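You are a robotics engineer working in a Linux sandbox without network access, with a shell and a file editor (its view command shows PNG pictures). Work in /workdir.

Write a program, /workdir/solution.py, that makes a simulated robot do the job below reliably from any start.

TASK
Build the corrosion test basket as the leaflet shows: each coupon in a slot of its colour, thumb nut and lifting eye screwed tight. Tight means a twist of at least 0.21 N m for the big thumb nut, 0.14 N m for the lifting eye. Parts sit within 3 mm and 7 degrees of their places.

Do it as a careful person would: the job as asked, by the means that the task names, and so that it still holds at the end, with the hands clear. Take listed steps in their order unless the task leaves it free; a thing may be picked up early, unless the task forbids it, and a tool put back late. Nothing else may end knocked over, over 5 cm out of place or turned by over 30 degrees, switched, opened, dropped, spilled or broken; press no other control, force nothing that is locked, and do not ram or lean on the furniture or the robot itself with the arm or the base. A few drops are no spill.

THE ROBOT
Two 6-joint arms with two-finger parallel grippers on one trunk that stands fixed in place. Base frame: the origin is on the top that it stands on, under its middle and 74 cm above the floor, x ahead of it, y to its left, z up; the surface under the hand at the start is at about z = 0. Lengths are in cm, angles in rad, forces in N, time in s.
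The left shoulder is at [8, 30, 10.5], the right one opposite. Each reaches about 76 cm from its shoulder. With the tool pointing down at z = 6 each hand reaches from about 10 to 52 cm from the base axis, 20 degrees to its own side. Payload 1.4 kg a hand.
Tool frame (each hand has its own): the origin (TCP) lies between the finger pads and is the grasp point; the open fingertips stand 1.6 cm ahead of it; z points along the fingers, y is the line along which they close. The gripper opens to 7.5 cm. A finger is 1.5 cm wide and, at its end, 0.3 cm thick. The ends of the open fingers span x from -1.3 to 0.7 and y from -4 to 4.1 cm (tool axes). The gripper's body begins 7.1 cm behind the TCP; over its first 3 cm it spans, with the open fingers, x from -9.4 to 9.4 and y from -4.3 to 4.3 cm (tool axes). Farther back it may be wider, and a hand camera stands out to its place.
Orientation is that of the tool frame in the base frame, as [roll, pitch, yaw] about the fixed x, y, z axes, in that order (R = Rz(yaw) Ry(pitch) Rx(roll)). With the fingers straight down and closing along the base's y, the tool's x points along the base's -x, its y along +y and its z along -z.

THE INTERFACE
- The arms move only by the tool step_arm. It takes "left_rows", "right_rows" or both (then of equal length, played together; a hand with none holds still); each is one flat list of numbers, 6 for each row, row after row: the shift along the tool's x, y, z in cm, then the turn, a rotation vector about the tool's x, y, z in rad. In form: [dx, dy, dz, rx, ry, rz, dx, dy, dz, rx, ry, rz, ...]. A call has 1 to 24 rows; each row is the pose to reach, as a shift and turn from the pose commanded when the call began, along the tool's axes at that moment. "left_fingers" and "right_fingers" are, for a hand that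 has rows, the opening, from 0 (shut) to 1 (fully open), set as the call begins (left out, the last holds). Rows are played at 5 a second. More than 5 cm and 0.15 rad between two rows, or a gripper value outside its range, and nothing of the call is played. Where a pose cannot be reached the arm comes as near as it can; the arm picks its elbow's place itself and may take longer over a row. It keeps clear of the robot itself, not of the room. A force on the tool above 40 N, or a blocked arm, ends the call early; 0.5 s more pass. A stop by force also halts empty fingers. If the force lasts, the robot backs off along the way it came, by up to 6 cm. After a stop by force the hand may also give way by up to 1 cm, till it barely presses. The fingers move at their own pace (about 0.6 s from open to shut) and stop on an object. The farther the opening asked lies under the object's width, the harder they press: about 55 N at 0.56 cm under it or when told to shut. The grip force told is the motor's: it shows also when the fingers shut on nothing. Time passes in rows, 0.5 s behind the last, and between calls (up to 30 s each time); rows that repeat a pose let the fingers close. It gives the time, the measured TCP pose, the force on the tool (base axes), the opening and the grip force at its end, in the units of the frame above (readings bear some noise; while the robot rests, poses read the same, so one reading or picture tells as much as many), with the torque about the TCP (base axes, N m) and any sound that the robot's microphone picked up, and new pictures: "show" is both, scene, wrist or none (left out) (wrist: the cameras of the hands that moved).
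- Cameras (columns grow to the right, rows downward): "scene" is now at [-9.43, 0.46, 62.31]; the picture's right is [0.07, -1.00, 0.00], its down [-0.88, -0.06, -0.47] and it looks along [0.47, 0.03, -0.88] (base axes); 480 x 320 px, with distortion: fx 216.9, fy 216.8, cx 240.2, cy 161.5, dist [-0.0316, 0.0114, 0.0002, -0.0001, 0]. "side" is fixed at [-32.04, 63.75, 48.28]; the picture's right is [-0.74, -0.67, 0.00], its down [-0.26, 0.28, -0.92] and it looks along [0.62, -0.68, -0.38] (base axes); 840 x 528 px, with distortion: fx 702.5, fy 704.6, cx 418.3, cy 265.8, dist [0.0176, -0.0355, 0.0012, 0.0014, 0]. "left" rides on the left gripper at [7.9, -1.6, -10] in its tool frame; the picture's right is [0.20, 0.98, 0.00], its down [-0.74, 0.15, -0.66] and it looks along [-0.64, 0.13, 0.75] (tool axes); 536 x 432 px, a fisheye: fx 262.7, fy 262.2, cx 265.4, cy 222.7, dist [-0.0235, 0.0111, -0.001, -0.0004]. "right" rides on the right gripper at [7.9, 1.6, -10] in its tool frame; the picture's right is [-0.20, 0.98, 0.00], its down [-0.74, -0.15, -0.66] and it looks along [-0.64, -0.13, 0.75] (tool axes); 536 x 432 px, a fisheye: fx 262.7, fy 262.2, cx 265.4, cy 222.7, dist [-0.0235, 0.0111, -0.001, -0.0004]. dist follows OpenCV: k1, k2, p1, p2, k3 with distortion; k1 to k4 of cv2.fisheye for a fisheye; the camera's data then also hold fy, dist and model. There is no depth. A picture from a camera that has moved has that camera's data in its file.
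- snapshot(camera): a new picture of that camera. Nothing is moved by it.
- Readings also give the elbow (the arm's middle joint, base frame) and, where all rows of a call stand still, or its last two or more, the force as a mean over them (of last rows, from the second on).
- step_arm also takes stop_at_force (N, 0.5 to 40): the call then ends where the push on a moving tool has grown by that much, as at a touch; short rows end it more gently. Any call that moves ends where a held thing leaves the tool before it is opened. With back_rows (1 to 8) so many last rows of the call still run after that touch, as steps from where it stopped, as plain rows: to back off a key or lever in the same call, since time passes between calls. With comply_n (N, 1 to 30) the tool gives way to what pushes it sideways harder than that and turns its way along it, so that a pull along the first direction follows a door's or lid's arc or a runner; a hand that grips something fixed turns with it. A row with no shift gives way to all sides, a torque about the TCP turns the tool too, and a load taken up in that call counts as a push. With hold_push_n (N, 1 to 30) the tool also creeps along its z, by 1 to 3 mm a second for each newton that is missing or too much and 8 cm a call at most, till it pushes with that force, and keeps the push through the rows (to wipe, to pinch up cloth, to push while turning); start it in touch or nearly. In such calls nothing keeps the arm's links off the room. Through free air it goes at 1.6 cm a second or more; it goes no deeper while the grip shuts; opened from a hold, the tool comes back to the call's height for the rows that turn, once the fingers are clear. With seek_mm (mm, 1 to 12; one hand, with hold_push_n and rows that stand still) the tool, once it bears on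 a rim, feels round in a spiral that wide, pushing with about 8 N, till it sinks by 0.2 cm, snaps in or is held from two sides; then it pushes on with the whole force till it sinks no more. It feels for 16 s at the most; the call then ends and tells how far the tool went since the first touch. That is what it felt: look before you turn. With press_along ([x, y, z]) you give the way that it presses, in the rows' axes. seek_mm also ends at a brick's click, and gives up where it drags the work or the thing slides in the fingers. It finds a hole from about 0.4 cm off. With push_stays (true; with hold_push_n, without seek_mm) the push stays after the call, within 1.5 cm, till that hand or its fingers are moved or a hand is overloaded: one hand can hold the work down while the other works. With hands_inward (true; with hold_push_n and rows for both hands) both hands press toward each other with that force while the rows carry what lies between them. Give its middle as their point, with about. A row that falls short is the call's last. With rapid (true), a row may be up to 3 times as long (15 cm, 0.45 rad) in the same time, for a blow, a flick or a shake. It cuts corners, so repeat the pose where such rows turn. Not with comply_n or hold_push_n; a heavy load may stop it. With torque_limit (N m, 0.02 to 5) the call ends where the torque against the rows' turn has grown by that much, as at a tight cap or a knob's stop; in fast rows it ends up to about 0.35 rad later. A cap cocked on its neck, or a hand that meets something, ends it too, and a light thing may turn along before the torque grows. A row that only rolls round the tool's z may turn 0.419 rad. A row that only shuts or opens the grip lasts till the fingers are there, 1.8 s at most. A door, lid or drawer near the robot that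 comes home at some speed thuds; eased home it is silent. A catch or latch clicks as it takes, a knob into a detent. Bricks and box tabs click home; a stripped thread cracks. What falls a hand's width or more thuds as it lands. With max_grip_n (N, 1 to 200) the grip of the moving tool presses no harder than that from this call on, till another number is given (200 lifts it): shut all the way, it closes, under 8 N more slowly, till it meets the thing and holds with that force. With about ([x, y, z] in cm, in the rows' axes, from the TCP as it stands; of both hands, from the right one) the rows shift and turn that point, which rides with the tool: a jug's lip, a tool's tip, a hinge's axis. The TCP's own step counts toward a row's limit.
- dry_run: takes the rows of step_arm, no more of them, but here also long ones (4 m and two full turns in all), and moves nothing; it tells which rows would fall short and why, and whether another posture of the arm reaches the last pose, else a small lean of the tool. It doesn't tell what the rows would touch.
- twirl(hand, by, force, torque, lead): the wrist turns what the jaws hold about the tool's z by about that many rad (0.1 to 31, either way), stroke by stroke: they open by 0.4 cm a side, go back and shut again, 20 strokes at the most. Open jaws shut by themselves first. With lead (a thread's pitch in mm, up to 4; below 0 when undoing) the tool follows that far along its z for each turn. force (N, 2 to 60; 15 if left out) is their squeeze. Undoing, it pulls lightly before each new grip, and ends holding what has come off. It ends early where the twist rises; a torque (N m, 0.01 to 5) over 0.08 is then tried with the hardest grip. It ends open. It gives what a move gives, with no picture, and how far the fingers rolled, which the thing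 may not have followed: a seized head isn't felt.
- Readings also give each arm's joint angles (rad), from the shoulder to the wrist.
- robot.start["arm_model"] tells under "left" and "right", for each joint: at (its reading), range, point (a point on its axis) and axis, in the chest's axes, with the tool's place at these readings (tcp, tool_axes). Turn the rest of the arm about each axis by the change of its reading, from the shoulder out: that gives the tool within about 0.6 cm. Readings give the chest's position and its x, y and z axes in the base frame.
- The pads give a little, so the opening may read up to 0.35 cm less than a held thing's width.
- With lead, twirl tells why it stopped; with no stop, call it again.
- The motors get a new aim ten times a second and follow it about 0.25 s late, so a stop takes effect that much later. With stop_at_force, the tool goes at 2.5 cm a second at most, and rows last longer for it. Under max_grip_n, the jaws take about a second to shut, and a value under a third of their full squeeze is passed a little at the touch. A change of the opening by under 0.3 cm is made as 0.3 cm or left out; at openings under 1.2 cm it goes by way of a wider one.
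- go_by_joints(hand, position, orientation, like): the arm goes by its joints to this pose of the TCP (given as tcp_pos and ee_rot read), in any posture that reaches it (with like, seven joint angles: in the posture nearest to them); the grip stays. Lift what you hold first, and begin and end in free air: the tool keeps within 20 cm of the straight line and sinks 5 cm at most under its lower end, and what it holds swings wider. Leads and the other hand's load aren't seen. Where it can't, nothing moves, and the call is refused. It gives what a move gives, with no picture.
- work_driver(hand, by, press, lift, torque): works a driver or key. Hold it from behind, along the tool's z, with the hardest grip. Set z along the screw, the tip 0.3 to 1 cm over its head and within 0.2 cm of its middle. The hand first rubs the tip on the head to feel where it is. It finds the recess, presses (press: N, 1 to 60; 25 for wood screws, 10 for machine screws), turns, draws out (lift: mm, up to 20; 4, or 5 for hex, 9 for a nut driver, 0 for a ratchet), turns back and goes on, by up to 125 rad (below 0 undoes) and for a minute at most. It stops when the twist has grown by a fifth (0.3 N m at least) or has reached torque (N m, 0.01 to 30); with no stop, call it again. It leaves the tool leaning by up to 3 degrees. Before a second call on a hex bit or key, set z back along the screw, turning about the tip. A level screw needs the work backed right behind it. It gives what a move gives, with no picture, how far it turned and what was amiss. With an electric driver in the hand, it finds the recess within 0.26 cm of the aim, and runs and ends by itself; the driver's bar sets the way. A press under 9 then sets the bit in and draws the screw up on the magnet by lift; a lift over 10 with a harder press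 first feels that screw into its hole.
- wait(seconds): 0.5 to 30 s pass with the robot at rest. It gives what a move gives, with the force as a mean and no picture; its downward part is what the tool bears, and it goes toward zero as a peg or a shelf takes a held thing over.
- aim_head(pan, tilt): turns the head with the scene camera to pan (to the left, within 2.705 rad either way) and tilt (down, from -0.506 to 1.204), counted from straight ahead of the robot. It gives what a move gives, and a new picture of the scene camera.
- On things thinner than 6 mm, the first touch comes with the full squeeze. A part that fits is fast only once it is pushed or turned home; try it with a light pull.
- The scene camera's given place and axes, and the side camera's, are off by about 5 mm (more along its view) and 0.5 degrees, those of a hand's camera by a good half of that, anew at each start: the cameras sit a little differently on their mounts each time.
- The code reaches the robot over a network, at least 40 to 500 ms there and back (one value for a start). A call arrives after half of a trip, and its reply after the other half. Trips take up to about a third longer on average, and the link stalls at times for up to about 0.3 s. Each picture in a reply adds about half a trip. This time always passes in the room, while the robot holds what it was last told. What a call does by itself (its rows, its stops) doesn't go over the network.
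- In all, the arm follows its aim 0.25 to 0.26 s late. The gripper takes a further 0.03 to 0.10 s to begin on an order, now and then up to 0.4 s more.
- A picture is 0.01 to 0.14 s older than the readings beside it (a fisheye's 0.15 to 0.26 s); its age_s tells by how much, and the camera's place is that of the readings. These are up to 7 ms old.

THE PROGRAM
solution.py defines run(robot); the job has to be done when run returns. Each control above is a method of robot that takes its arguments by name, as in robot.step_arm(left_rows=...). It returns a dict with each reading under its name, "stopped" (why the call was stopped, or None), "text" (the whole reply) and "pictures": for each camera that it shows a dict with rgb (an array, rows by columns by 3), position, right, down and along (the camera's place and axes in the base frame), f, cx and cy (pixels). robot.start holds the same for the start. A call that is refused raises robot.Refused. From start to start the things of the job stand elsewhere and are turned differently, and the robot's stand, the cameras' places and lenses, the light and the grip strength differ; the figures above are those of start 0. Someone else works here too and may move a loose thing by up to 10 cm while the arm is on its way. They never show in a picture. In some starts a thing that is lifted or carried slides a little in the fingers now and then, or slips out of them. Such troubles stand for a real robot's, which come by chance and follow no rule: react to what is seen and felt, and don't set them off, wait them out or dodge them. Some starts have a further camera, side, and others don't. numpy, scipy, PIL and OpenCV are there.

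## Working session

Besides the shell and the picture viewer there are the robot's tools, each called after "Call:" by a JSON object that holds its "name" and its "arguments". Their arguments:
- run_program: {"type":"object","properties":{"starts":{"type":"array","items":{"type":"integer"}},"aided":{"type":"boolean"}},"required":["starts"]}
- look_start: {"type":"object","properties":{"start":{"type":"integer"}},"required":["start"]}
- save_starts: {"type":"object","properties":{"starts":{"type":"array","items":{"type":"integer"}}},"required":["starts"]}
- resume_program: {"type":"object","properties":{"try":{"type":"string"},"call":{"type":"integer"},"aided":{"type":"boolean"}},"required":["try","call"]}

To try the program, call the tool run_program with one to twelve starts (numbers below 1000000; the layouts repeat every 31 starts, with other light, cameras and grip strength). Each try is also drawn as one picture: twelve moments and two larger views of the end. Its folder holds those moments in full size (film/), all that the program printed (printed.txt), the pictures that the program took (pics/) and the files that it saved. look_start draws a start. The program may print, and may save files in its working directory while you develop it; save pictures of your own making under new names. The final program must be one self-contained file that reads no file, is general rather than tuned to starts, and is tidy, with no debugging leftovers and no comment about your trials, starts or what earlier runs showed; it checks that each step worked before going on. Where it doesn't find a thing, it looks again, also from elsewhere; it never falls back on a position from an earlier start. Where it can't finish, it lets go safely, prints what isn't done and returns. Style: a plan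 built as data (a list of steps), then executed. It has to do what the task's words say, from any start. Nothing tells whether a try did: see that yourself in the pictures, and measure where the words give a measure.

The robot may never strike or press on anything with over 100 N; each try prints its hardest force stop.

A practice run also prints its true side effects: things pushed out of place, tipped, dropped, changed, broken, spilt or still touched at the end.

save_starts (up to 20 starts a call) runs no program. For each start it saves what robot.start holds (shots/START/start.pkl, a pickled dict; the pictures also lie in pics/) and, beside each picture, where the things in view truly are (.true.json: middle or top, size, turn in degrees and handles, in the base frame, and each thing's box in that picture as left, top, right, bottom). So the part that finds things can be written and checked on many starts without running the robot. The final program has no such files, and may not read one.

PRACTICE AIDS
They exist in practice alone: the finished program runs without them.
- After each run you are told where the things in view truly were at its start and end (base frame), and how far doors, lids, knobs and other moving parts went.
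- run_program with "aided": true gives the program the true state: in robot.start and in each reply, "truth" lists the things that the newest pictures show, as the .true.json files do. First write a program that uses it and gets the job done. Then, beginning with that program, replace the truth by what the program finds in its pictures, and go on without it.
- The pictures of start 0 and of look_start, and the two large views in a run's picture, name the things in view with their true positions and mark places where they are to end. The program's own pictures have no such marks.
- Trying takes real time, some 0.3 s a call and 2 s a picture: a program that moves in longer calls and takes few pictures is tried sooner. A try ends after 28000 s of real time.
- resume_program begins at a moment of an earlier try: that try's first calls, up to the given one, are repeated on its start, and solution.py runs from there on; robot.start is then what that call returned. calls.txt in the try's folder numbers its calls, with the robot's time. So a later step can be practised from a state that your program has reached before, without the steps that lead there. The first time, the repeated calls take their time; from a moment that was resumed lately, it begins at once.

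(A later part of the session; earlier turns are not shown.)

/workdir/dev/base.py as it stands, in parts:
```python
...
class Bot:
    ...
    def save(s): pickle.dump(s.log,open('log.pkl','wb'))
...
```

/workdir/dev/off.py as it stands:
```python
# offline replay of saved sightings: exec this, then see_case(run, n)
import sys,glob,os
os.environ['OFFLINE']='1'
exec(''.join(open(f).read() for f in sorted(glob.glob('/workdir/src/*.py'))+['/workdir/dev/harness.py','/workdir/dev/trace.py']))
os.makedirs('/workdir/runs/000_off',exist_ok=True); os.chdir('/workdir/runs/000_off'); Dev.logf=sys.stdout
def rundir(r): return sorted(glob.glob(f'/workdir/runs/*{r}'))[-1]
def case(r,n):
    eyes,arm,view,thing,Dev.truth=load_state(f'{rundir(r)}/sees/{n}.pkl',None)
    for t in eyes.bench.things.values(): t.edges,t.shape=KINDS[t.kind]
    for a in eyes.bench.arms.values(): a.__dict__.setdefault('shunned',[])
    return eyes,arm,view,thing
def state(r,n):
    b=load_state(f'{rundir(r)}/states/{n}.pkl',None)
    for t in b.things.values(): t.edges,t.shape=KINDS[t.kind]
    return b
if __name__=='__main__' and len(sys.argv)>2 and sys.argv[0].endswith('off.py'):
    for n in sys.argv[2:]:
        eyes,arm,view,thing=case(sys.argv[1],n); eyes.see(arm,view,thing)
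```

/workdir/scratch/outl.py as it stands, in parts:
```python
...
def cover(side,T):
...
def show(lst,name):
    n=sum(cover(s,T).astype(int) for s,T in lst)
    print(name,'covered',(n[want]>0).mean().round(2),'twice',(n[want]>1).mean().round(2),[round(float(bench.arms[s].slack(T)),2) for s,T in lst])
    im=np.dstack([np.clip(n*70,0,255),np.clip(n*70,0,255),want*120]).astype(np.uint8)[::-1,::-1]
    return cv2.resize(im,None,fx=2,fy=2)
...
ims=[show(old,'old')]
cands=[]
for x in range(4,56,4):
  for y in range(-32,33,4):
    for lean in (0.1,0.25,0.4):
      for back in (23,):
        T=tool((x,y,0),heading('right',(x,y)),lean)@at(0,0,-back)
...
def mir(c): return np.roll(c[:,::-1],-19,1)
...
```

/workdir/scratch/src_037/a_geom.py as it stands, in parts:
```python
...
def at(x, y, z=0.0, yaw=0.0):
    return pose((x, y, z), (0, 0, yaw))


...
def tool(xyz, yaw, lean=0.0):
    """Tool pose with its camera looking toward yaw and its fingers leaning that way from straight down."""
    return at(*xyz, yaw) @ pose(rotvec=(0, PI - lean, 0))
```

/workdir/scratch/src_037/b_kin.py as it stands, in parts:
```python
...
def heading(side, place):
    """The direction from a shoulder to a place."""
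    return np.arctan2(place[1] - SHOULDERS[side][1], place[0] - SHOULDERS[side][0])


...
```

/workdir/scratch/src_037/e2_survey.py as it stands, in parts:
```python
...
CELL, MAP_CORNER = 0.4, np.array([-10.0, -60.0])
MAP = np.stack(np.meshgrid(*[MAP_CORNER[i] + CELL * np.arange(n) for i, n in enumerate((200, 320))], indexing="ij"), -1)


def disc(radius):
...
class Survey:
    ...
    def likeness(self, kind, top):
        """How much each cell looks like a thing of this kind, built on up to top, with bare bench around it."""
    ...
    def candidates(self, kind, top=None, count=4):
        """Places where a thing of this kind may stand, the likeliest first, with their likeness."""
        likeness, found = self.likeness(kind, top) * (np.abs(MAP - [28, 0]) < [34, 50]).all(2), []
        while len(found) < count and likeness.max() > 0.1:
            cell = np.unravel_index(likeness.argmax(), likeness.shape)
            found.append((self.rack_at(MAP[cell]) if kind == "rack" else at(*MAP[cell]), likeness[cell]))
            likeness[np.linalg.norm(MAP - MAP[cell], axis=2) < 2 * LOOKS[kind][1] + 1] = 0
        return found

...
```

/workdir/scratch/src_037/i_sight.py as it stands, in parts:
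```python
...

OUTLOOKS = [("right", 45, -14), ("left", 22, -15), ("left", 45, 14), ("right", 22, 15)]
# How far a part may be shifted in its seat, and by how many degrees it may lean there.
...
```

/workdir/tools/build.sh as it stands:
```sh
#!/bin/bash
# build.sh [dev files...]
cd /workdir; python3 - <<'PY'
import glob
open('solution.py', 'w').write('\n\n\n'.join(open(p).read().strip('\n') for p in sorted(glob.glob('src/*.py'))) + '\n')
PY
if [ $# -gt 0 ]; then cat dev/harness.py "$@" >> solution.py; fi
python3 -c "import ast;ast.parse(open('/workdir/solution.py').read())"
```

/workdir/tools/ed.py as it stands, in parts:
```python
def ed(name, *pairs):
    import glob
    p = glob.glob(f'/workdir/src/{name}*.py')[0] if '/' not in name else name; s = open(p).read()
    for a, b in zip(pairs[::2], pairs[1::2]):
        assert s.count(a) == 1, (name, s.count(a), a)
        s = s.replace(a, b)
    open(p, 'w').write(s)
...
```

View /workdir/scratch/a.png

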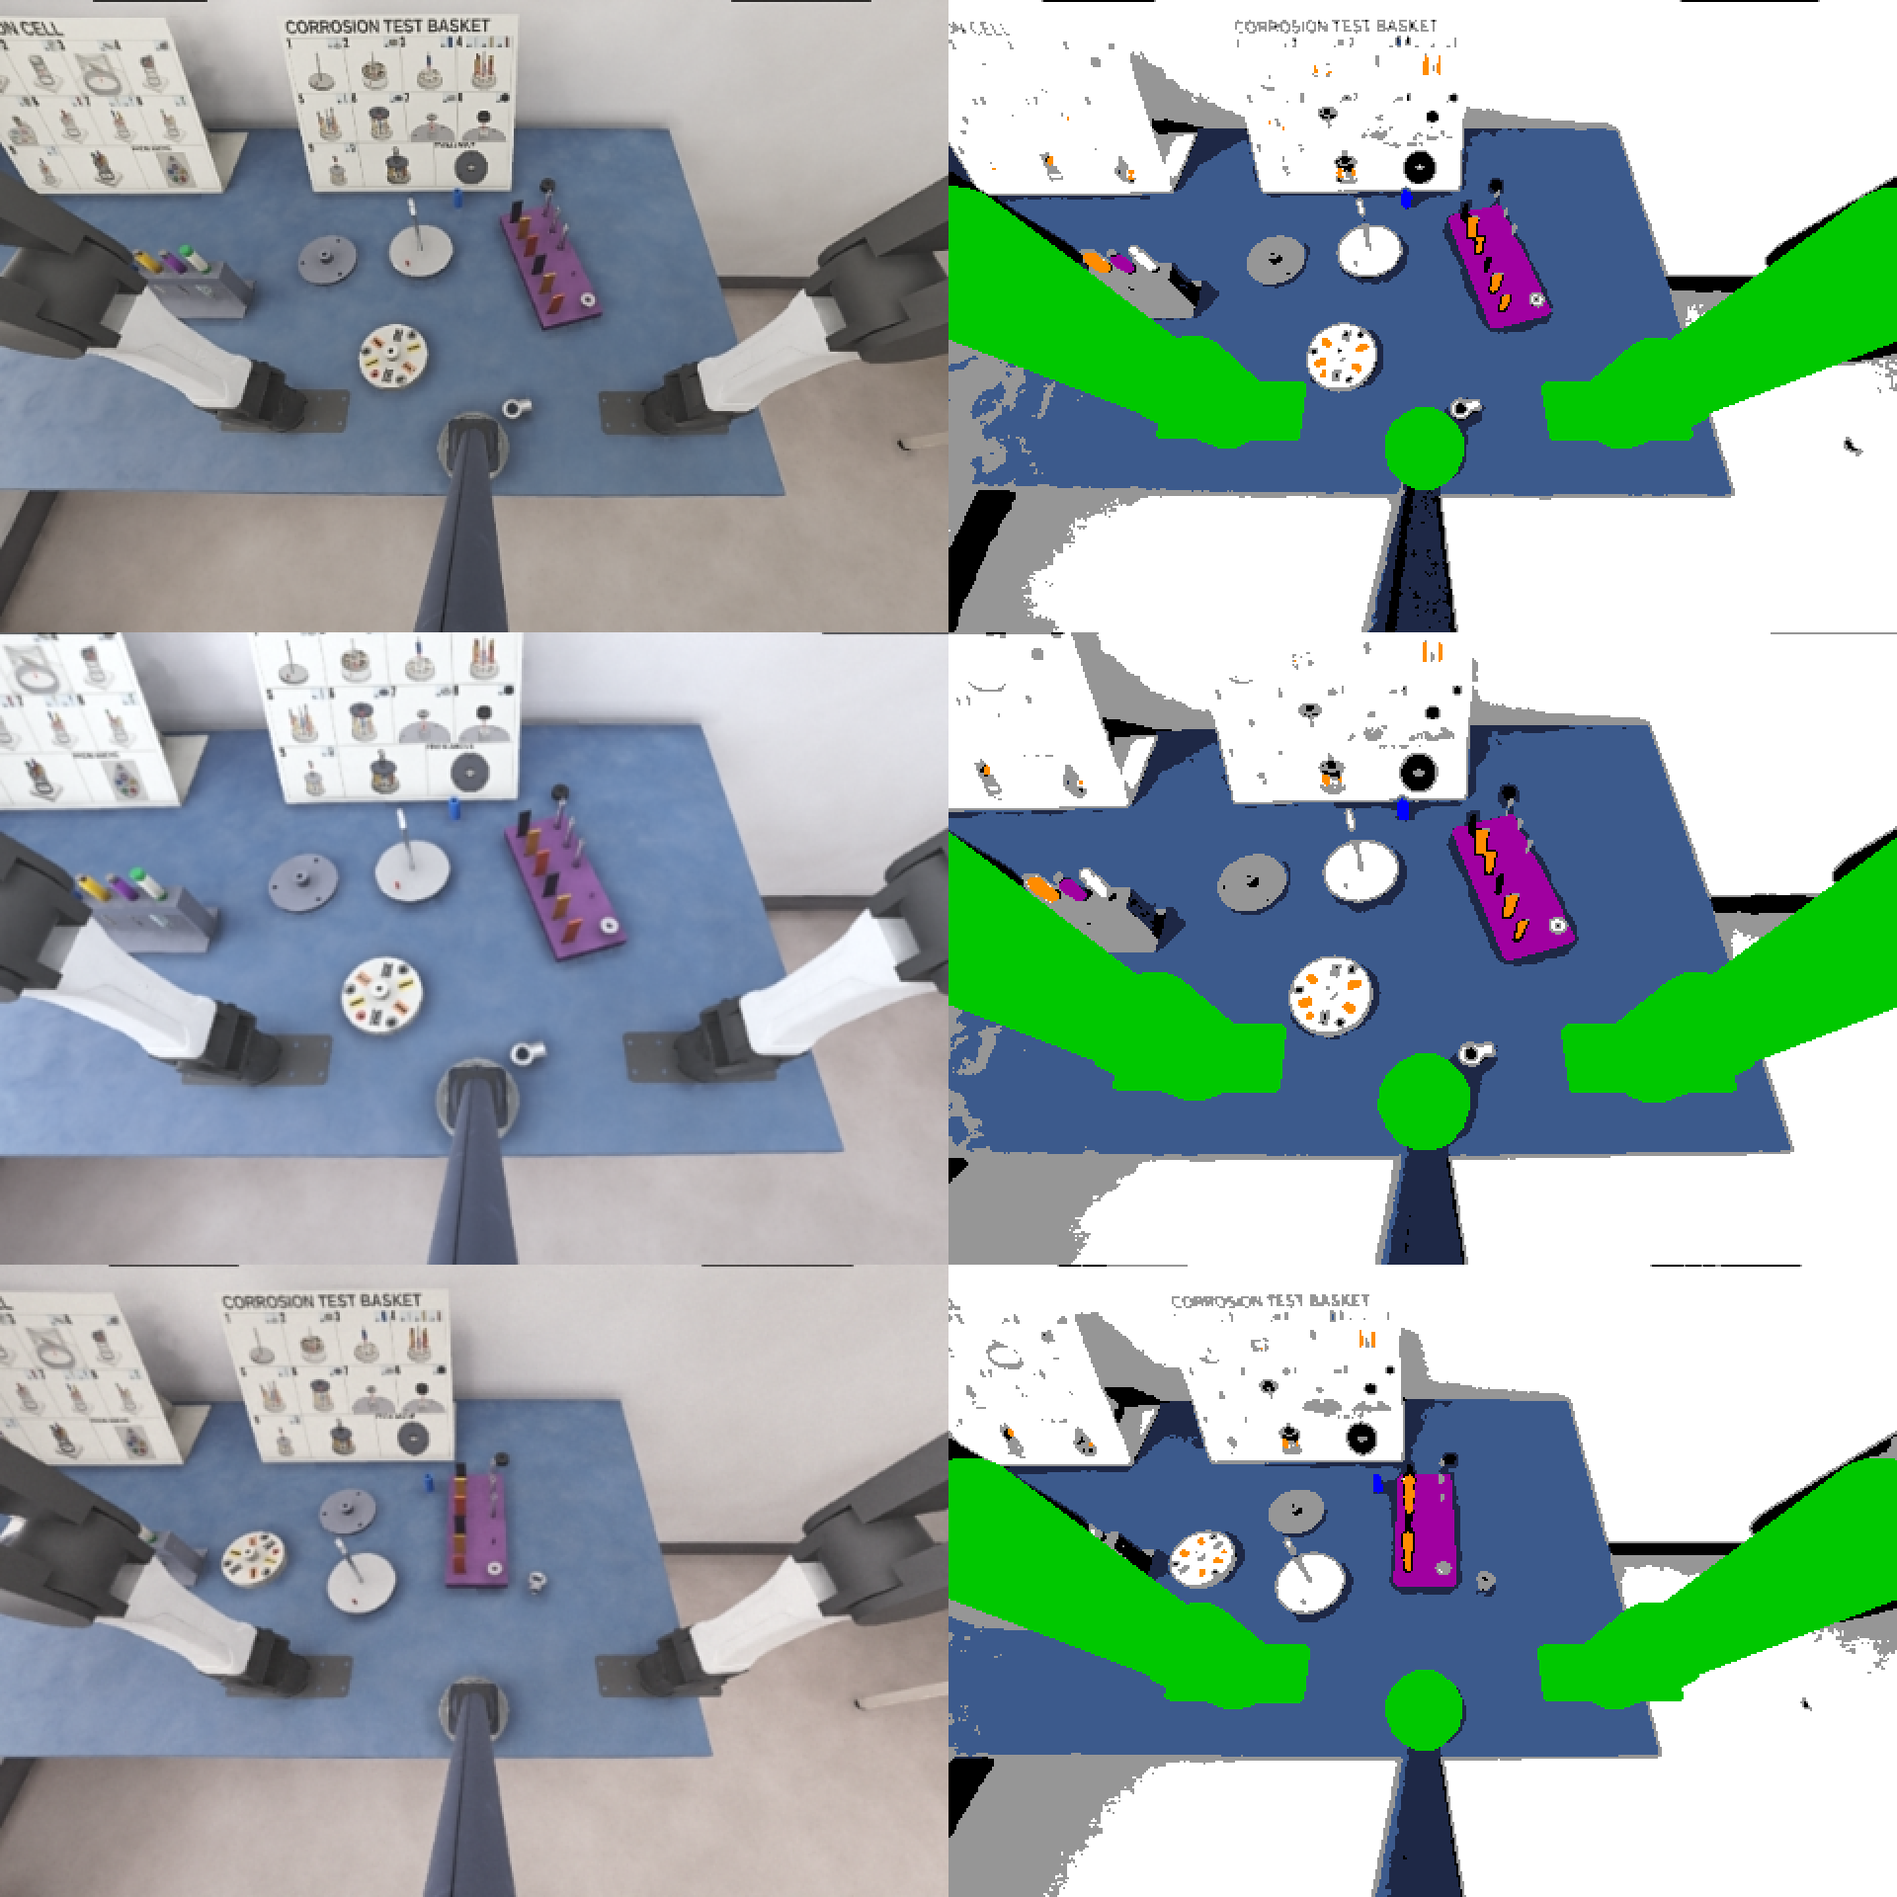

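```bash
cd /workdir && python3 - <<'EOF'
s=open('scratch/outl.py').read()
s=s.replace("for lean in (0.1,0.25,0.4):\n      for back","for lean in (0.55,):\n      for back").replace("range(4,56,4)","range(0,56,2)")
s=s[:s.index("for lean in (0.1,0.25,0.4):\n    cs")]+'''
n=sum(cover(s,T).astype(int) for s,T in old)[want]
cs=sorted(((((n+(c.astype(int)+mir(c))[want])>0).mean(),k) for k,c in cands),reverse=True)
print(cs[:8])
x,y=cs[0][1][:2]
ims.append(show(old+[(s,tool((x,sg*y,0),heading(s,(x,sg*y)),.55)@at(0,0,-23)) for s,sg in (('right',1),('left',-1))],'new'))
Image.fromarray(np.hstack(ims)).save('/workdir/scratch/a.png')
'''
open('scratch/outl.py','w').write(s)
EOF
python3 scratch/outl.py
```

```text
old covered 0.82 twice 0.18 [0.51, 0.57, 0.55, 0.53]
261 {0.1: 0, 0.25: 0, 0.4: 0}
[(np.float64(0.949163050216987), (22, -12, 0.55, 23)), (np.float64(0.9427980987807398), (24, -12, 0.55, 23)), (np.float64(0.9426327753668113), (26, -16, 0.55, 23)), (np.float64(0.9313907832196735), (26, -12, 0.55, 23)), (np.float64(0.9297375490803885), (28, -20, 0.55, 23)), (np.float64(0.9266790659227113), (28, -16, 0.55, 23)), (np.float64(0.9227526348419095), (36, 24, 0.55, 23)), (np.float64(0.9226699731349453), (34, 24, 0.55, 23))]
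new covered 0.95 twice 0.57 [0.51, 0.57, 0.55, 0.53, 0.15, 0.18]
```

View /workdir/scratch/a.png

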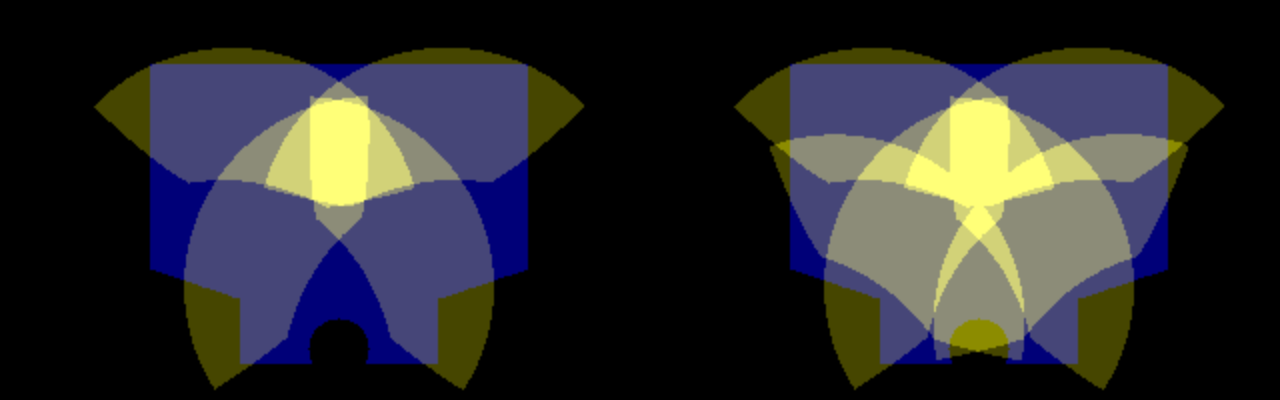

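```bash
cd /workdir && PYTHONPATH=tools python3 - <<'EOF'
from ed import *
ed('i_', '''OUTLOOKS = [("right", 45, -14), ("left", 22, -15), ("left", 45, 14), ("right", 22, 15)]''',
'''OUTLOOKS = [("right", 45, -14), ("right", 24, -12), ("left", 22, -15), ("left", 24, 12), ("left", 45, 14),
            ("right", 22, 15)]''')
ed('e2_', '''self.likeness(kind, top) * (np.abs(MAP - [28, 0]) < [34, 50]).all(2), []''', '''self.likeness(kind, top) * IN_REACH, []''',
'''indexing="ij"), -1)
''', '''indexing="ij"), -1)
IN_REACH = (np.abs(MAP - [28, 0]) < [34, 50]).all(2) & (np.abs(MAP[..., 1]) < 30 + MAP[..., 0])
''')
EOF
cat src/e3_fallen.py; python3 dev/s1.py | tail -16; for r in 140 145; do grep -a -B12 TROUBLE runs/037_start$r/log.txt | grep -av "in_hand\|sight_\|spot_\|refine_" | cut -c1-220 | tail -12; done
```

```text
# ---------------------------------------------------------------- finding a small part, however it lies

COLOURS = {"rack": set(), "sleeve": {"blue"}, "coupon": {"warm", "dark"}, "nut": {"dark"},
           "carrier": {"white", "warm", "dark"},
           **{kind: {"white", "grey"} for kind in ("foot", "keeper", "guard", "washer", "eye")}}


def skin(kind, count=300):
    """Points spread over a part's surface, and normals as long as the area that each stands for."""
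    hulls = [ConvexHull(corners(*row)) for row in KINDS[kind][1]]
    triangles = np.concatenate([hull.points[hull.simplices] for hull in hulls])
    normals = np.concatenate([hull.equations[:, :3] for hull in hulls])
    areas = np.linalg.norm(np.cross(triangles[:, 1] - triangles[:, 0], triangles[:, 2] - triangles[:, 0]), axis=1) / 2
    chosen = np.searchsorted(np.cumsum(areas), (np.arange(count) + 0.5) / count * areas.sum())
    shares = np.random.default_rng(0).dirichlet((1, 1, 1), count)
    return (shares[..., None] * triangles[chosen]).sum(1), normals[chosen] * areas.sum() / count


def patches(survey, kind, near, earlier=None):
    """Places that show about as much of a part's colours as the part would; those near a given place first."""
    mask = survey.mask(1.0, *COLOURS[kind])
    if earlier:
        mask &= ~earlier.mask(1.0, *COLOURS[kind])
    mask = cv2.morphologyEx(mask.astype(np.uint8), cv2.MORPH_OPEN, np.ones((2, 2)))
    _, _, stats, middles = cv2.connectedComponentsWithStats(mask)
    ratios = stats[1:, cv2.CC_STAT_AREA] * CELL ** 2 / (np.linalg.norm(skin(kind)[1], axis=1).sum() / 3)
    places = MAP_CORNER + CELL * middles[1:, ::-1]
    likeness = np.minimum(ratios, 2 / ratios).clip(0, 1) / (1 + np.linalg.norm(places - near[:2], axis=1) / 25)
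    return [places[i] for i in np.argsort(-likeness) if likeness[i] > 0.08]


class Silhouettes:
    """Finds the pose in which a part covers most of its own colours, and least of others, in a few surveys."""

    def __init__(self, kind, surveys):
        self.kind, self.random = kind, np.random.default_rng(0)
        self.points, self.normals = skin(kind)
        worth = np.array([(name in COLOURS[kind]) - (name in BACKGROUND) for name in Survey.NAMES], np.float32)
        self.pictures = [(survey.view, cv2.GaussianBlur(worth[survey.colours], (0, 0), 0.8)) for survey in surveys]

    def match(self, places, every=1):
        """For each place, the solid angle of the part's colours less that of others, and the whole solid angle."""
        poses, net, whole = lain(self.kind, places), 0.0, 0.0
        for view, worth in self.pictures:
            T = inv(view.pose) @ poses
            axes = np.swapaxes(T[:, :3, :3], 1, 2)
            points = self.points[::every] @ axes + T[:, None, :3, 3]
            facing = np.maximum(-(self.normals[::every] @ axes * points).sum(2), 0)
            angles = facing / np.linalg.norm(points, axis=2) ** 3
            uv = view.pixels(points).astype(np.float32)
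            net += (angles * cv2.remap(worth, uv[..., 0], uv[..., 1], cv2.INTER_LINEAR)).sum(1)
            whole += angles.sum(1)
        return net, whole

    def climb(self, places, spread):
        """Breeds the best of these places with ever smaller changes. Returns the best one and its match."""
        for round_number in range(14):
            best = places[np.argsort(-self.match(places, 3 if round_number < 7 else 1)[0])[:25]]
            changes = self.random.normal(size=(175, 6)) * spread * 0.8 ** round_number
            places = np.r_[best, np.repeat(best, 7, 0) + changes]
        return best[0], *np.ravel(self.match(best[:1]))

    def find(self, xy, tops, span):
        """The part's pose within span of xy, resting on one of the tops or leaning, and how well it matches there."""
        scatter = lambda place, spread: place + self.random.uniform(-1, 1, (1500, 6)) * spread
        level, options = np.array([0.4, 0.4, 0, 0.2, 0, 0]), []
        for top in tops:
            for height, tilt, roll in RESTS[self.kind]:
                place = self.climb(scatter([*xy, top + height, 0, tilt, roll], [span, span, 0, PI, 0, 0]), level)[0]
                options += [self.climb(scatter(place + [0, 0, 0, half, 0, 0], level)[:200], level / 2)
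                            for half in (0, PI)]
        place, net, whole = max(options, key=lambda option: option[1])
        if self.kind in ("coupon", "guard") and len(self.pictures) > 1:
            free = np.array([1, 1, 1, 0.5, 0.5, 0.5 * (self.kind == "coupon")])
            places = np.r_[scatter(place, 2 * free), scatter([*xy, 3, 0, 1, 0], [2, 2, 2, PI, 0.7, PI * free[5]])]
            leaning = self.climb(places, 0.4 * free)
            lowest = apply(lain(self.kind, leaning[0]), self.points)[:, 2].min()
            if leaning[1] > 1.2 * net and -0.8 < lowest < max(tops) + 0.8:
                place, net, whole = leaning
        return lain(self.kind, place), net / whole
028_start29 nut true 0.44 false 0.37 [array([27.2, 41.2])]
029_start74 eye true 0.86 false 0.74 [array([38., 28.])]
029_start91 nut true 0.34 false 0.32 [array([ 5.6, -6. ])]
032_start119 nut true 0.54 false 0.20 [array([61.2, 14.4])]
033_start119 nut true 0.49 false 0.20 [array([61.2, 14.4])]
033_start136 eye true 0.87 false 0.79 [array([40. , 29.6])]
037_start136 eye true 0.87 false 0.79 [array([40. , 29.6])]
rack 61 true min/med 0.76 0.8 false max 0.36
carrier 61 true min/med 0.71 1.0 false max 0.2
foot 61 true min/med 0.92 0.96 false max 0.24
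keeper 61 true min/med 0.65 0.97 false max 0.42
sleeve 61 true min/med 0.76 0.92 false max 0.44
nut 61 true min/med 0.34 0.86 false max 0.37
eye 61 true min/med 0.84 0.88 false max 0.79
[  19   48.9] ..=see True right rack est [ 36.38 -30.79   0.01] yaw 8.4 tilt 0.0
[  19   48.9] locate eye
[  19   48.9] .look_at eye [left,right]
[  19   48.9] ..=route [[ 0.47 -0.01  1.85  0.96 -0.    0.  ]] right to [ 33.55 -15.87  12.17] lean 20
[  21   55.4] ..=see True right eye est [ 39.4  -12.42   1.46] yaw -57.4 tilt 103.0 TRUE [37.0, -13.8, 0.8] z0 -0.7 yaw -56.0 tilt 104
[  21   55.4] locate nut
[  21   55.4] .look_at nut [left,right]
[  21   55.4] ..=route [[-0.04 -0.76  2.28  1.44 -0.   -0.  ]] right to [ 13.92 -30.32  12.47] lean 10
[  22   59.2]   ! step_arm None | right hand out of reach, approached as far as the arm can: row 9 (row 9: the arm would meet the robot's body; short by 1.7 cm and 0.035 rad)
[  22   59.2] TROUBLE the right arm was stopped: out of reach
[ 339  673.3] .....=see True right rack est [ 28.92 -23.76   0.06] yaw -26.6 tilt 0.6
[ 343  681.5] .....=settle None miss [-0.08  0.1  -0.01] rot [-0.1  -0.    0.09] droop [-8  0  3 -6 -4  6]
[ 344  683.7] .....=push_to -0.02 to 0.40 rel [-0.03 -0.04  0.38  0.    0.14 -0.12] F [0.6 1.2 0.5]
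[ 344  683.7] ....=enter True washer at -1.02
[ 345  685.1] ....=push_to 0.28 to -0.45 rel [ 0.04 -0.02 -0.17 -0.12 -0.05 -0.12] F [-0.8 -1.   0.6]
[ 345  685.1] ...let_go washer
[ 347  687.4] ....=fingers None tcp [ 17.99 -21.66   4.27] lean 19 gap 3.38 F [-0.5  0.1 -0.7] lag [-6  1  4 -6 -5  5]
[ 348  688.8] ..review
[ 349  688.8] ..pick washer grip(2.4 right w2.5 lean 20/20 to foot)
[ 349  688.8] ...=route [[ 1.17 -0.27  2.34  1.26 -0.27  0.95],[ 0.7  -0.52  2.27  1.35 -0.34 -1.42],[ 0.7  -0.52  2.43  1.19 -0.34 -1.42]] right to [ 17.9  -21.72   6.36] lean 19
[ 350  692.2]   ! step_arm None | right hand out of reach, approached as far as the arm can: row 12 (row 12: the arm would meet the robot's body; short by 0.1 cm and 0.105 rad)
[ 350  692.2] TROUBLE the right arm was stopped: out of reach
```

```bash
cd /workdir && cat src/f_arm.py; sed -n 120,224p src/h_plan.py
```

```text
# ---------------------------------------------------------------- calibration and motion

class Trouble(Exception):
    """A step did not work out."""


class Calibration:
    """A Kalman filter over both arms' errors and the places of the large things that their cameras see.

    An arm has six joint offsets, three joint compliances and six errors of its camera's mount."""

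    ARM_SPREAD = np.r_[[1.5 * DEG] * 6, 0.1 * DEG, 0.15 * DEG, 0.6 * DEG, 0.16, 0.16, 0.32, [0.004] * 3]
    ARM_MEAN = np.r_[[0] * 6, 0.08 * DEG, 0.1 * DEG, 0.7 * DEG, [0] * 6]
    PLAY = np.diag(np.square([0.09, 0.09, 0.07, 0.003, 0.003, 0.003]))
    LANDMARKS = ("foot", "carrier", "keeper", "rack")

    def __init__(self):
        self.slots = {"left": np.arange(15), "right": np.arange(15, 30)}
        self.slots.update({name: 30 + 3 * i + np.arange(3) for i, name in enumerate(self.LANDMARKS)})
        self.state = np.r_[self.ARM_MEAN, self.ARM_MEAN, np.zeros(12)]
        self.covariance = np.diag(np.r_[self.ARM_SPREAD, self.ARM_SPREAD, np.ones(12)] ** 2)

    def joint_errors(self, side, q, state=None):
        x = (self.state if state is None else state)[self.slots[side]]
        return x[:6] + (x[6:9] * gravity_torques(q)) @ np.eye(6)[1:4]

    def mount_error(self, side, state=None):
        x = (self.state if state is None else state)[self.slots[side]]
        return pose(x[9:12], x[12:])

    def landmark(self, name, state=None):
        x, y, yaw = (self.state if state is None else state)[self.slots[name]]
        return at(x, y, 0, yaw)

    def put(self, name, T, spread=(1.0, 1.0, 0.3)):
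        """Starts afresh with a landmark that is new or has moved."""
        slot = self.slots[name]
        self.state[slot] = T[0, 3], T[1, 3], yaw_of(T)
        self.covariance[slot, :] = self.covariance[:, slot] = 0
        self.covariance[slot, slot] = np.square(spread)

    def doubt(self, side):
        """Takes an arm's joint offsets to be as little known as at first."""
        slot = self.slots[side][:6]
        self.covariance[slot, slot] += self.ARM_SPREAD[:6] ** 2

    def jacobian(self, predict, slots):
        back, J = inv(predict(self.state)), np.zeros((6, len(self.state)))
        for i in slots:
            J[:, i] = twist(back @ predict(self.state + 1e-5 * (np.arange(len(self.state)) == i))) / 1e-5
        return J

    def update(self, predict, slots, seen, information, noise, gate=60.0):
        """Takes in that the pose predict(state) was seen; False, and no change, where the two cannot agree."""
        noise = np.linalg.inv(information + 1e-3 * np.eye(6)) + noise
        before = self.state
        for _ in range(2):
            J = self.jacobian(predict, slots)
            surprise = twist(inv(predict(self.state)) @ seen) + J @ (self.state - before)
            expected = J @ self.covariance @ J.T + noise
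            gain = self.covariance @ J.T @ np.linalg.inv(expected)
            self.state = before + gain @ surprise
        if surprise @ np.linalg.solve(expected, surprise) > gate:
            self.state = before
            return False
        self.covariance = self.covariance - gain @ expected @ gain.T
        return True


class Arm:
    """One arm. Poses given to it and told by it are true ones: the calibration is applied here."""

    FRICTION = np.array([5, 9, 10, 10, 9, 6]) * 1e-3
    DITHER = np.array([5, 10, -12, 12, 10, 8]) * 1e-3
    STIFFNESS = np.array([80, 80, 80, 10, 10, 10])
    OPEN = 7.5

    def __init__(self, robot, side, calibration):
        self.robot, self.side, self.calibration = robot, side, calibration
        self.take_in(robot.start)
        self.mount = inv(forward(side, self.read)) @ View(robot.start["pictures"][side]).pose
        self.aim, self.aim_known = self.read, False
        self.droop, self.load, self.parked = np.zeros(6), 0.0, False
        self.handle, self.shunned = None, []

    def take_in(self, reply):
        T = np.eye(4)
        T[:3, :3] = Rotation.from_euler("xyz", reply[self.side + "_ee_rot"]).as_matrix()
        T[:3, 3] = reply[self.side + "_tcp_pos"]
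        self.read = inverse(self.side, T)
        self.gap = reply[self.side + "_finger_gap"]
        self.force = np.array(reply[self.side + "_ft_force"])
        self.torque = np.array(reply[self.side + "_wrist_torque"])

    @property
    def joints(self):
        return self.read + self.calibration.joint_errors(self.side, self.read)

    @property
    def pose(self):
        return forward(self.side, self.joints)

    def camera(self, state=None):
        q = self.read + self.calibration.joint_errors(self.side, self.read, state)
        return forward(self.side, q) @ self.mount @ self.calibration.mount_error(self.side, state)

    def look(self):
        view = View(self.robot.snapshot(camera=self.side)["pictures"][self.side])
        view.pose = self.camera()
        return view

    def reading_for(self, q):
        return q - self.calibration.joint_errors(self.side, q)

    def slack(self, T):
        """How far the joints stay inside their limits at tool pose T, or a stack of poses.

        It is below zero out of reach, and next to none near a posture that the arm has failed to get to."""
        q = self.reading_for(inverse(self.side, T))
        slack = np.minimum(q - JOINT_LOW, JOINT_HIGH - q).min(-1)
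        for other in self.shunned:
            slack = np.minimum(slack, np.maximum(np.linalg.norm((q - other) * JOINT_LEVERS, axis=-1) / 10 - 0.5, 0.01))
        return slack

    def solve(self, T):
        if self.slack(T) < -0.02:
            raise Trouble(f"the {self.side} arm cannot reach a pose")
        return inverse(self.side, T)

    def rows_to(self, start, end, turn):
        """Joint angles from start to end, in steps that are short enough for a row each."""
        rows = np.array([start, end])
        while True:
            poses = forward(self.side, rows)
            steps = np.array([twist(inv(A) @ B) for A, B in zip(poses, poses[1:])])
            if (np.linalg.norm(steps.reshape(-1, 2, 3), axis=2) < [4.5, turn]).all():
                return list(rows[1:])
            rows = np.linspace(start, end, len(rows) + 1)

    def play(self, commands, opening=None, **options):
        """Sends joint commands as rows."""
        commands = np.r_[[self.aim], np.clip(commands, JOINT_LOW + 0.002, JOINT_HIGH - 0.002)]
        turn = 0.4 if options.get("rapid") else 0.135
        rows = [row for start, end in zip(commands, commands[1:]) for row in self.rows_to(start, end, turn)]
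        if opening is not None:
            options[self.side + "_fingers"] = float(np.clip(opening / self.OPEN, 0, 1))
        for first in range(0, len(rows), 24):
            chunk, back = rows[first:first + 24], inv(forward(self.side, self.aim))
            flat = [float(x) for T in forward(self.side, chunk) for x in twist(back @ T)]
            try:
                reply = self.robot.step_arm(**{self.side + "_rows": flat}, **options)
            except self.robot.Refused as refusal:
                raise Trouble(f"a move of the {self.side} arm was refused: {refusal}") from refusal
            self.take_in(reply)
            self.aim = chunk[-1]
            if reply["stopped"] or "out of reach" in reply["text"]:
                self.shunned += [] if reply["stopped"] else [commands[-1]]
                self.aim, self.aim_known = self.read, False
                raise Trouble(f"the {self.side} arm was stopped: {reply['stopped'] or 'out of reach'}")

    def command_for(self, path, push=0.0):
        """The joint commands under which the arm, with its load and a downward push, rests at these true angles."""
        path = np.atleast_2d(path)
        heights = forward(self.side, (path[:, None] + 1e-4 * np.eye(7, 6)).reshape(-1, 6))[:, 2, 3].reshape(-1, 7)
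        sag = (self.load - push) * (heights[:, :6] - heights[:, 6:]) / 1e-4 / 100 / self.STIFFNESS
        return self.reading_for(path) + sag + self.droop

    def follow(self, path, push=0.0, **options):
        """Goes through true joint angles, leading each joint by what its friction holds back."""
        wanted = self.command_for(path, push)
        led = wanted + self.FRICTION * np.clip(np.diff(np.r_[[self.joints], path], axis=0) / 0.001, -1, 1)
        self.play(np.r_[led, led[-1:], wanted[-1:]], **options)

    def straight(self, T, start=None, pace=1.5, **options):
        """Moves the tool along a straight line, pace cm a row."""
        start = self.pose if start is None else start
        step = twist(inv(start) @ T)
        count = int(max(norm(step[:3]) / pace, norm(step[3:]) / (0.05 * pace))) + 1
        self.follow([self.solve(between(start, T, (i + 1) / count)) for i in range(count)], **options)

    def rub(self, T):
        """Circles closely about a pose, pushing down lightly."""
        self.follow([self.solve(moved(T, polar(0.15 * (i < 12), i * PI / 3))) for i in range(13)], push=1.6)

    def miss(self, T, point):
        """How far a point that rides with the tool is from where tool pose T would have it."""
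        return apply(self.pose, point) - apply(T, point)

    def settle(self, T, point=AXIS, within=0.12, tries=2):
        """Shakes the joints out of their friction, ever less, until the point is where tool pose T has it."""
        wanted = self.solve(T)
        for _ in range(tries + (not self.aim_known)):
            askew = norm(twist(inv(T) @ self.pose)[3:])
            if self.aim_known and norm(self.miss(T, point) * [1, 1, 0.5]) < within and askew < 0.2 * within:
                return
            shakes = [size * (-1) ** i * self.DITHER for i, size in enumerate(np.linspace(2.4, 0.6, 7))] + [0]
            self.play([self.command_for(wanted)[0] + shake for shake in shakes])
            if self.aim_known:
                self.droop = np.clip(self.droop + 0.6 * (wanted - self.joints), -0.04, 0.04)
            else:
                self.aim, self.aim_known, self.droop = self.read, True, np.zeros(6)

    def twisting(self):
        """The clockwise torque that the hand exerts: the mean of the reading and of what the roll joint's lag tells."""
        return (self.torque[2] + (self.read[5] - self.aim[5] - self.FRICTION[5]) * self.STIFFNESS[5]) / 2

    def fingers(self, opening, force=200, rows=3):
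        self.play([self.aim] * rows, opening, max_grip_n=force)


            ease *= self.bench.leeway(tools[reached], balls)
            merits[reached] = np.maximum(ease, 0) * np.clip((rest - 0.4) / 0.5, 0, 1) ** 2 * (tips > 0.3)
        return merits

    def rate(self, arm, thing, handle, T, rise, wanted, spare):
        """The merits of the handle's wanted holds on the thing at pose T."""
        merits = np.zeros(wanted.shape)
        merits[wanted] = self.merits(arm, thing, T @ handle.holds[wanted], handle.width, spare, rise)
        return merits

    @staticmethod
    def handles(thing, T):
        return LYING_HANDLES[thing.kind] if tilt_of(T) > 0.3 else [STANDING_HANDLES[thing.kind]]

    def picks(self, arm, thing, handle, T, wanted=True):
        return self.rate(arm, thing, handle, T, 3.0 if tilt_of(T) > 0.3 else handle.hover, handle.usable & wanted, 1.8)

    def places(self, arm, thing, handle, goal):
        """The merits of the handle's holds at the goal, for each turn of the part that looks the same there."""
        if (arm, handle) not in goal.merits:
            shifts = range(0, 24, handle.symmetry if goal.bearer else 24)
            wanted = np.any([np.roll(handle.usable, shift, 1) for shift in shifts], 0)
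            wanted &= handle.final or not goal.bearer
            merits = np.minimum(self.rate(arm, thing, handle, goal.pose, goal.rise, wanted, 0.9), goal.worth)
            goal.merits[arm, handle] = np.array([np.roll(merits, -shift, 1) for shift in shifts])
        return goal.merits[arm, handle]

    def direct(self, thing, goals, T=None):
        """The best grip for taking the thing from where it is, or from the pose T, straight to one of the goals."""
        T, grips = thing.grounded if T is None else T, []
        for arm in self.bench.arms.values() if goals else ():
            for handle in self.handles(thing, T):
                places = [self.places(arm, thing, handle, goal) for goal in goals]
                picks = self.picks(arm, thing, handle, T, np.concatenate(places).any(0))
                for goal, merits in zip(goals, places):
                    least = np.minimum(picks, merits)
                    merits = (least > 0) * (0.7 * least + 0.15 * (picks + merits))
                    turn, row, yaw = np.unravel_index(merits.argmax(), merits.shape)
                    grips.append(Grip(min(merits.max(), goal.worth), arm, handle, handle.holds[row, yaw],
                                      goal.pose @ at(0, 0, 0, YAWS[turn * handle.symmetry]), goal.bearer))
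        return best_of(grips)

    def as_held(self, thing, goal, rise):
        """Of the poses that look the same as the goal, the best one for a thing as it is held; None if none will do."""
        goals = np.array([goal @ at(0, 0, 0, yaw) for yaw in YAWS[::thing.bearer.handle.symmetry]])
        merits = self.merits(thing.bearer, thing, goals @ inv(thing.local), thing.bearer.handle.width, 0.9, rise)
        return goals[merits.argmax()] if merits.any() else None

    def free_places(self, radius, but):
        """Places between the arms where a thing of this radius can stand, and the room around it there."""
        places = np.array([(x, y, 0.5) for x in np.arange(12, 42, 1.5) for y in np.arange(-24, 24.1, 1.5)])
        blocks = self.bench.obstacles(but=but)[1:]
        blocks[:, 5] = 0
        room = np.minimum(distances(places, blocks).min(1), self.bench.clutter[cells_of(places)] - 2) - radius
        return places[room > 1.2, :2], room[room > 1.2]

    def detour(self, thing, goals, aside=0.0):
        """The best grip for putting the thing down, at least aside from the first goal, where it can go on from."""
        radius = max(thing.shape[0][4], 2.5, thing.shape[-1][-1] / 2)
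        spots, room = self.free_places(radius, self.bench.family(thing))
        reach = np.array([np.linalg.norm(spots - shoulder[:2], axis=1) for shoulder in SHOULDERS.values()])
        order = np.argsort(np.maximum(reach.max(0), 38) - 2 * np.minimum(room, 6))
        best, tried = Grip(0.0), []
        for spot in spots[order]:
            if len(tried) == 12 or best.merit > 1.5:
                break
            if norm(spot - goals[0].pose[:2, 3]) > aside and all(norm(spot - other) > 5 for other in tried):
                tried.append(spot)
                stops = [Goal(T, None, 3.0, 0.85 * self.direct(thing, goals, T).merit)
                         for yaw in YAWS[::2] for T in at_rest(thing.kind, at(*spot, 0, yaw))]
                best = best_of([best, self.direct(thing, [stop for stop in stops if stop.worth > best.merit])])
        return best

    def way(self, thing, goal):
        """The first grip on the thing's way to the goal: straight there, or by a seat in the rack or the bench."""
        rack, goals = self.bench.things["rack"], [goal]
        if self.direct(thing, goals).merit < 1.2 and thing.kind in ("coupon", "guard"):
            taken = [part.local[:3, 3] for part in self.bench.borne_by(rack)]
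            goals += [Goal(rack.pose @ seat, rack, 2.2, 0.85 * self.direct(thing, [goal], rack.pose @ seat).merit)
                      for kind, seat in RACK_SEATS.values()
                      if kind == thing.kind and all(norm(seat[:3, 3] - place) > 1 for place in taken)]
        grip = self.direct(thing, goals)
        return best_of([grip, self.detour(thing, goals)]) if grip.merit < 1.2 and thing.bearer is None else grip

    def choose(self, thing, goal):
        """The first grip on the best way to the goal, with either end for its top if the thing's ends are alike."""
        grip = self.way(thing, goal)
        if thing.lying and thing.kind in REVERSIBLE:
            thing.reverse()
            other = self.way(thing, goal)
            if other.merit > grip.merit:
                return other
            thing.reverse()
        return grip

    def stroke(self, thing, T):
        """The best arm and hold for half turns of a part at T; the hold is the one in the middle of the stroke."""
        handle, grips = TURNING_HANDLES[thing.kind], []
        for arm in self.bench.arms.values():
            wanted = np.tile(handle.usable.any(1)[:, None], 24)
            merits = self.rate(arm, thing, handle, T, 0.0, wanted, STROKE_GAP - handle.width)
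            merits = np.min([np.roll(merits, shift, 1) for shift in range(-6, 7)], 0)
            grips.append(Grip(merits.max(), arm, handle, handle.holds.reshape(-1, 4, 4)[merits.argmax()]))
        return best_of(grips)
```

```bash
cd /workdir && tools/build.sh dev/trace.py dev/r1.py && python3 -c "import ast;ast.parse(open('solution.py').read())"
```

```text
(no output)
```

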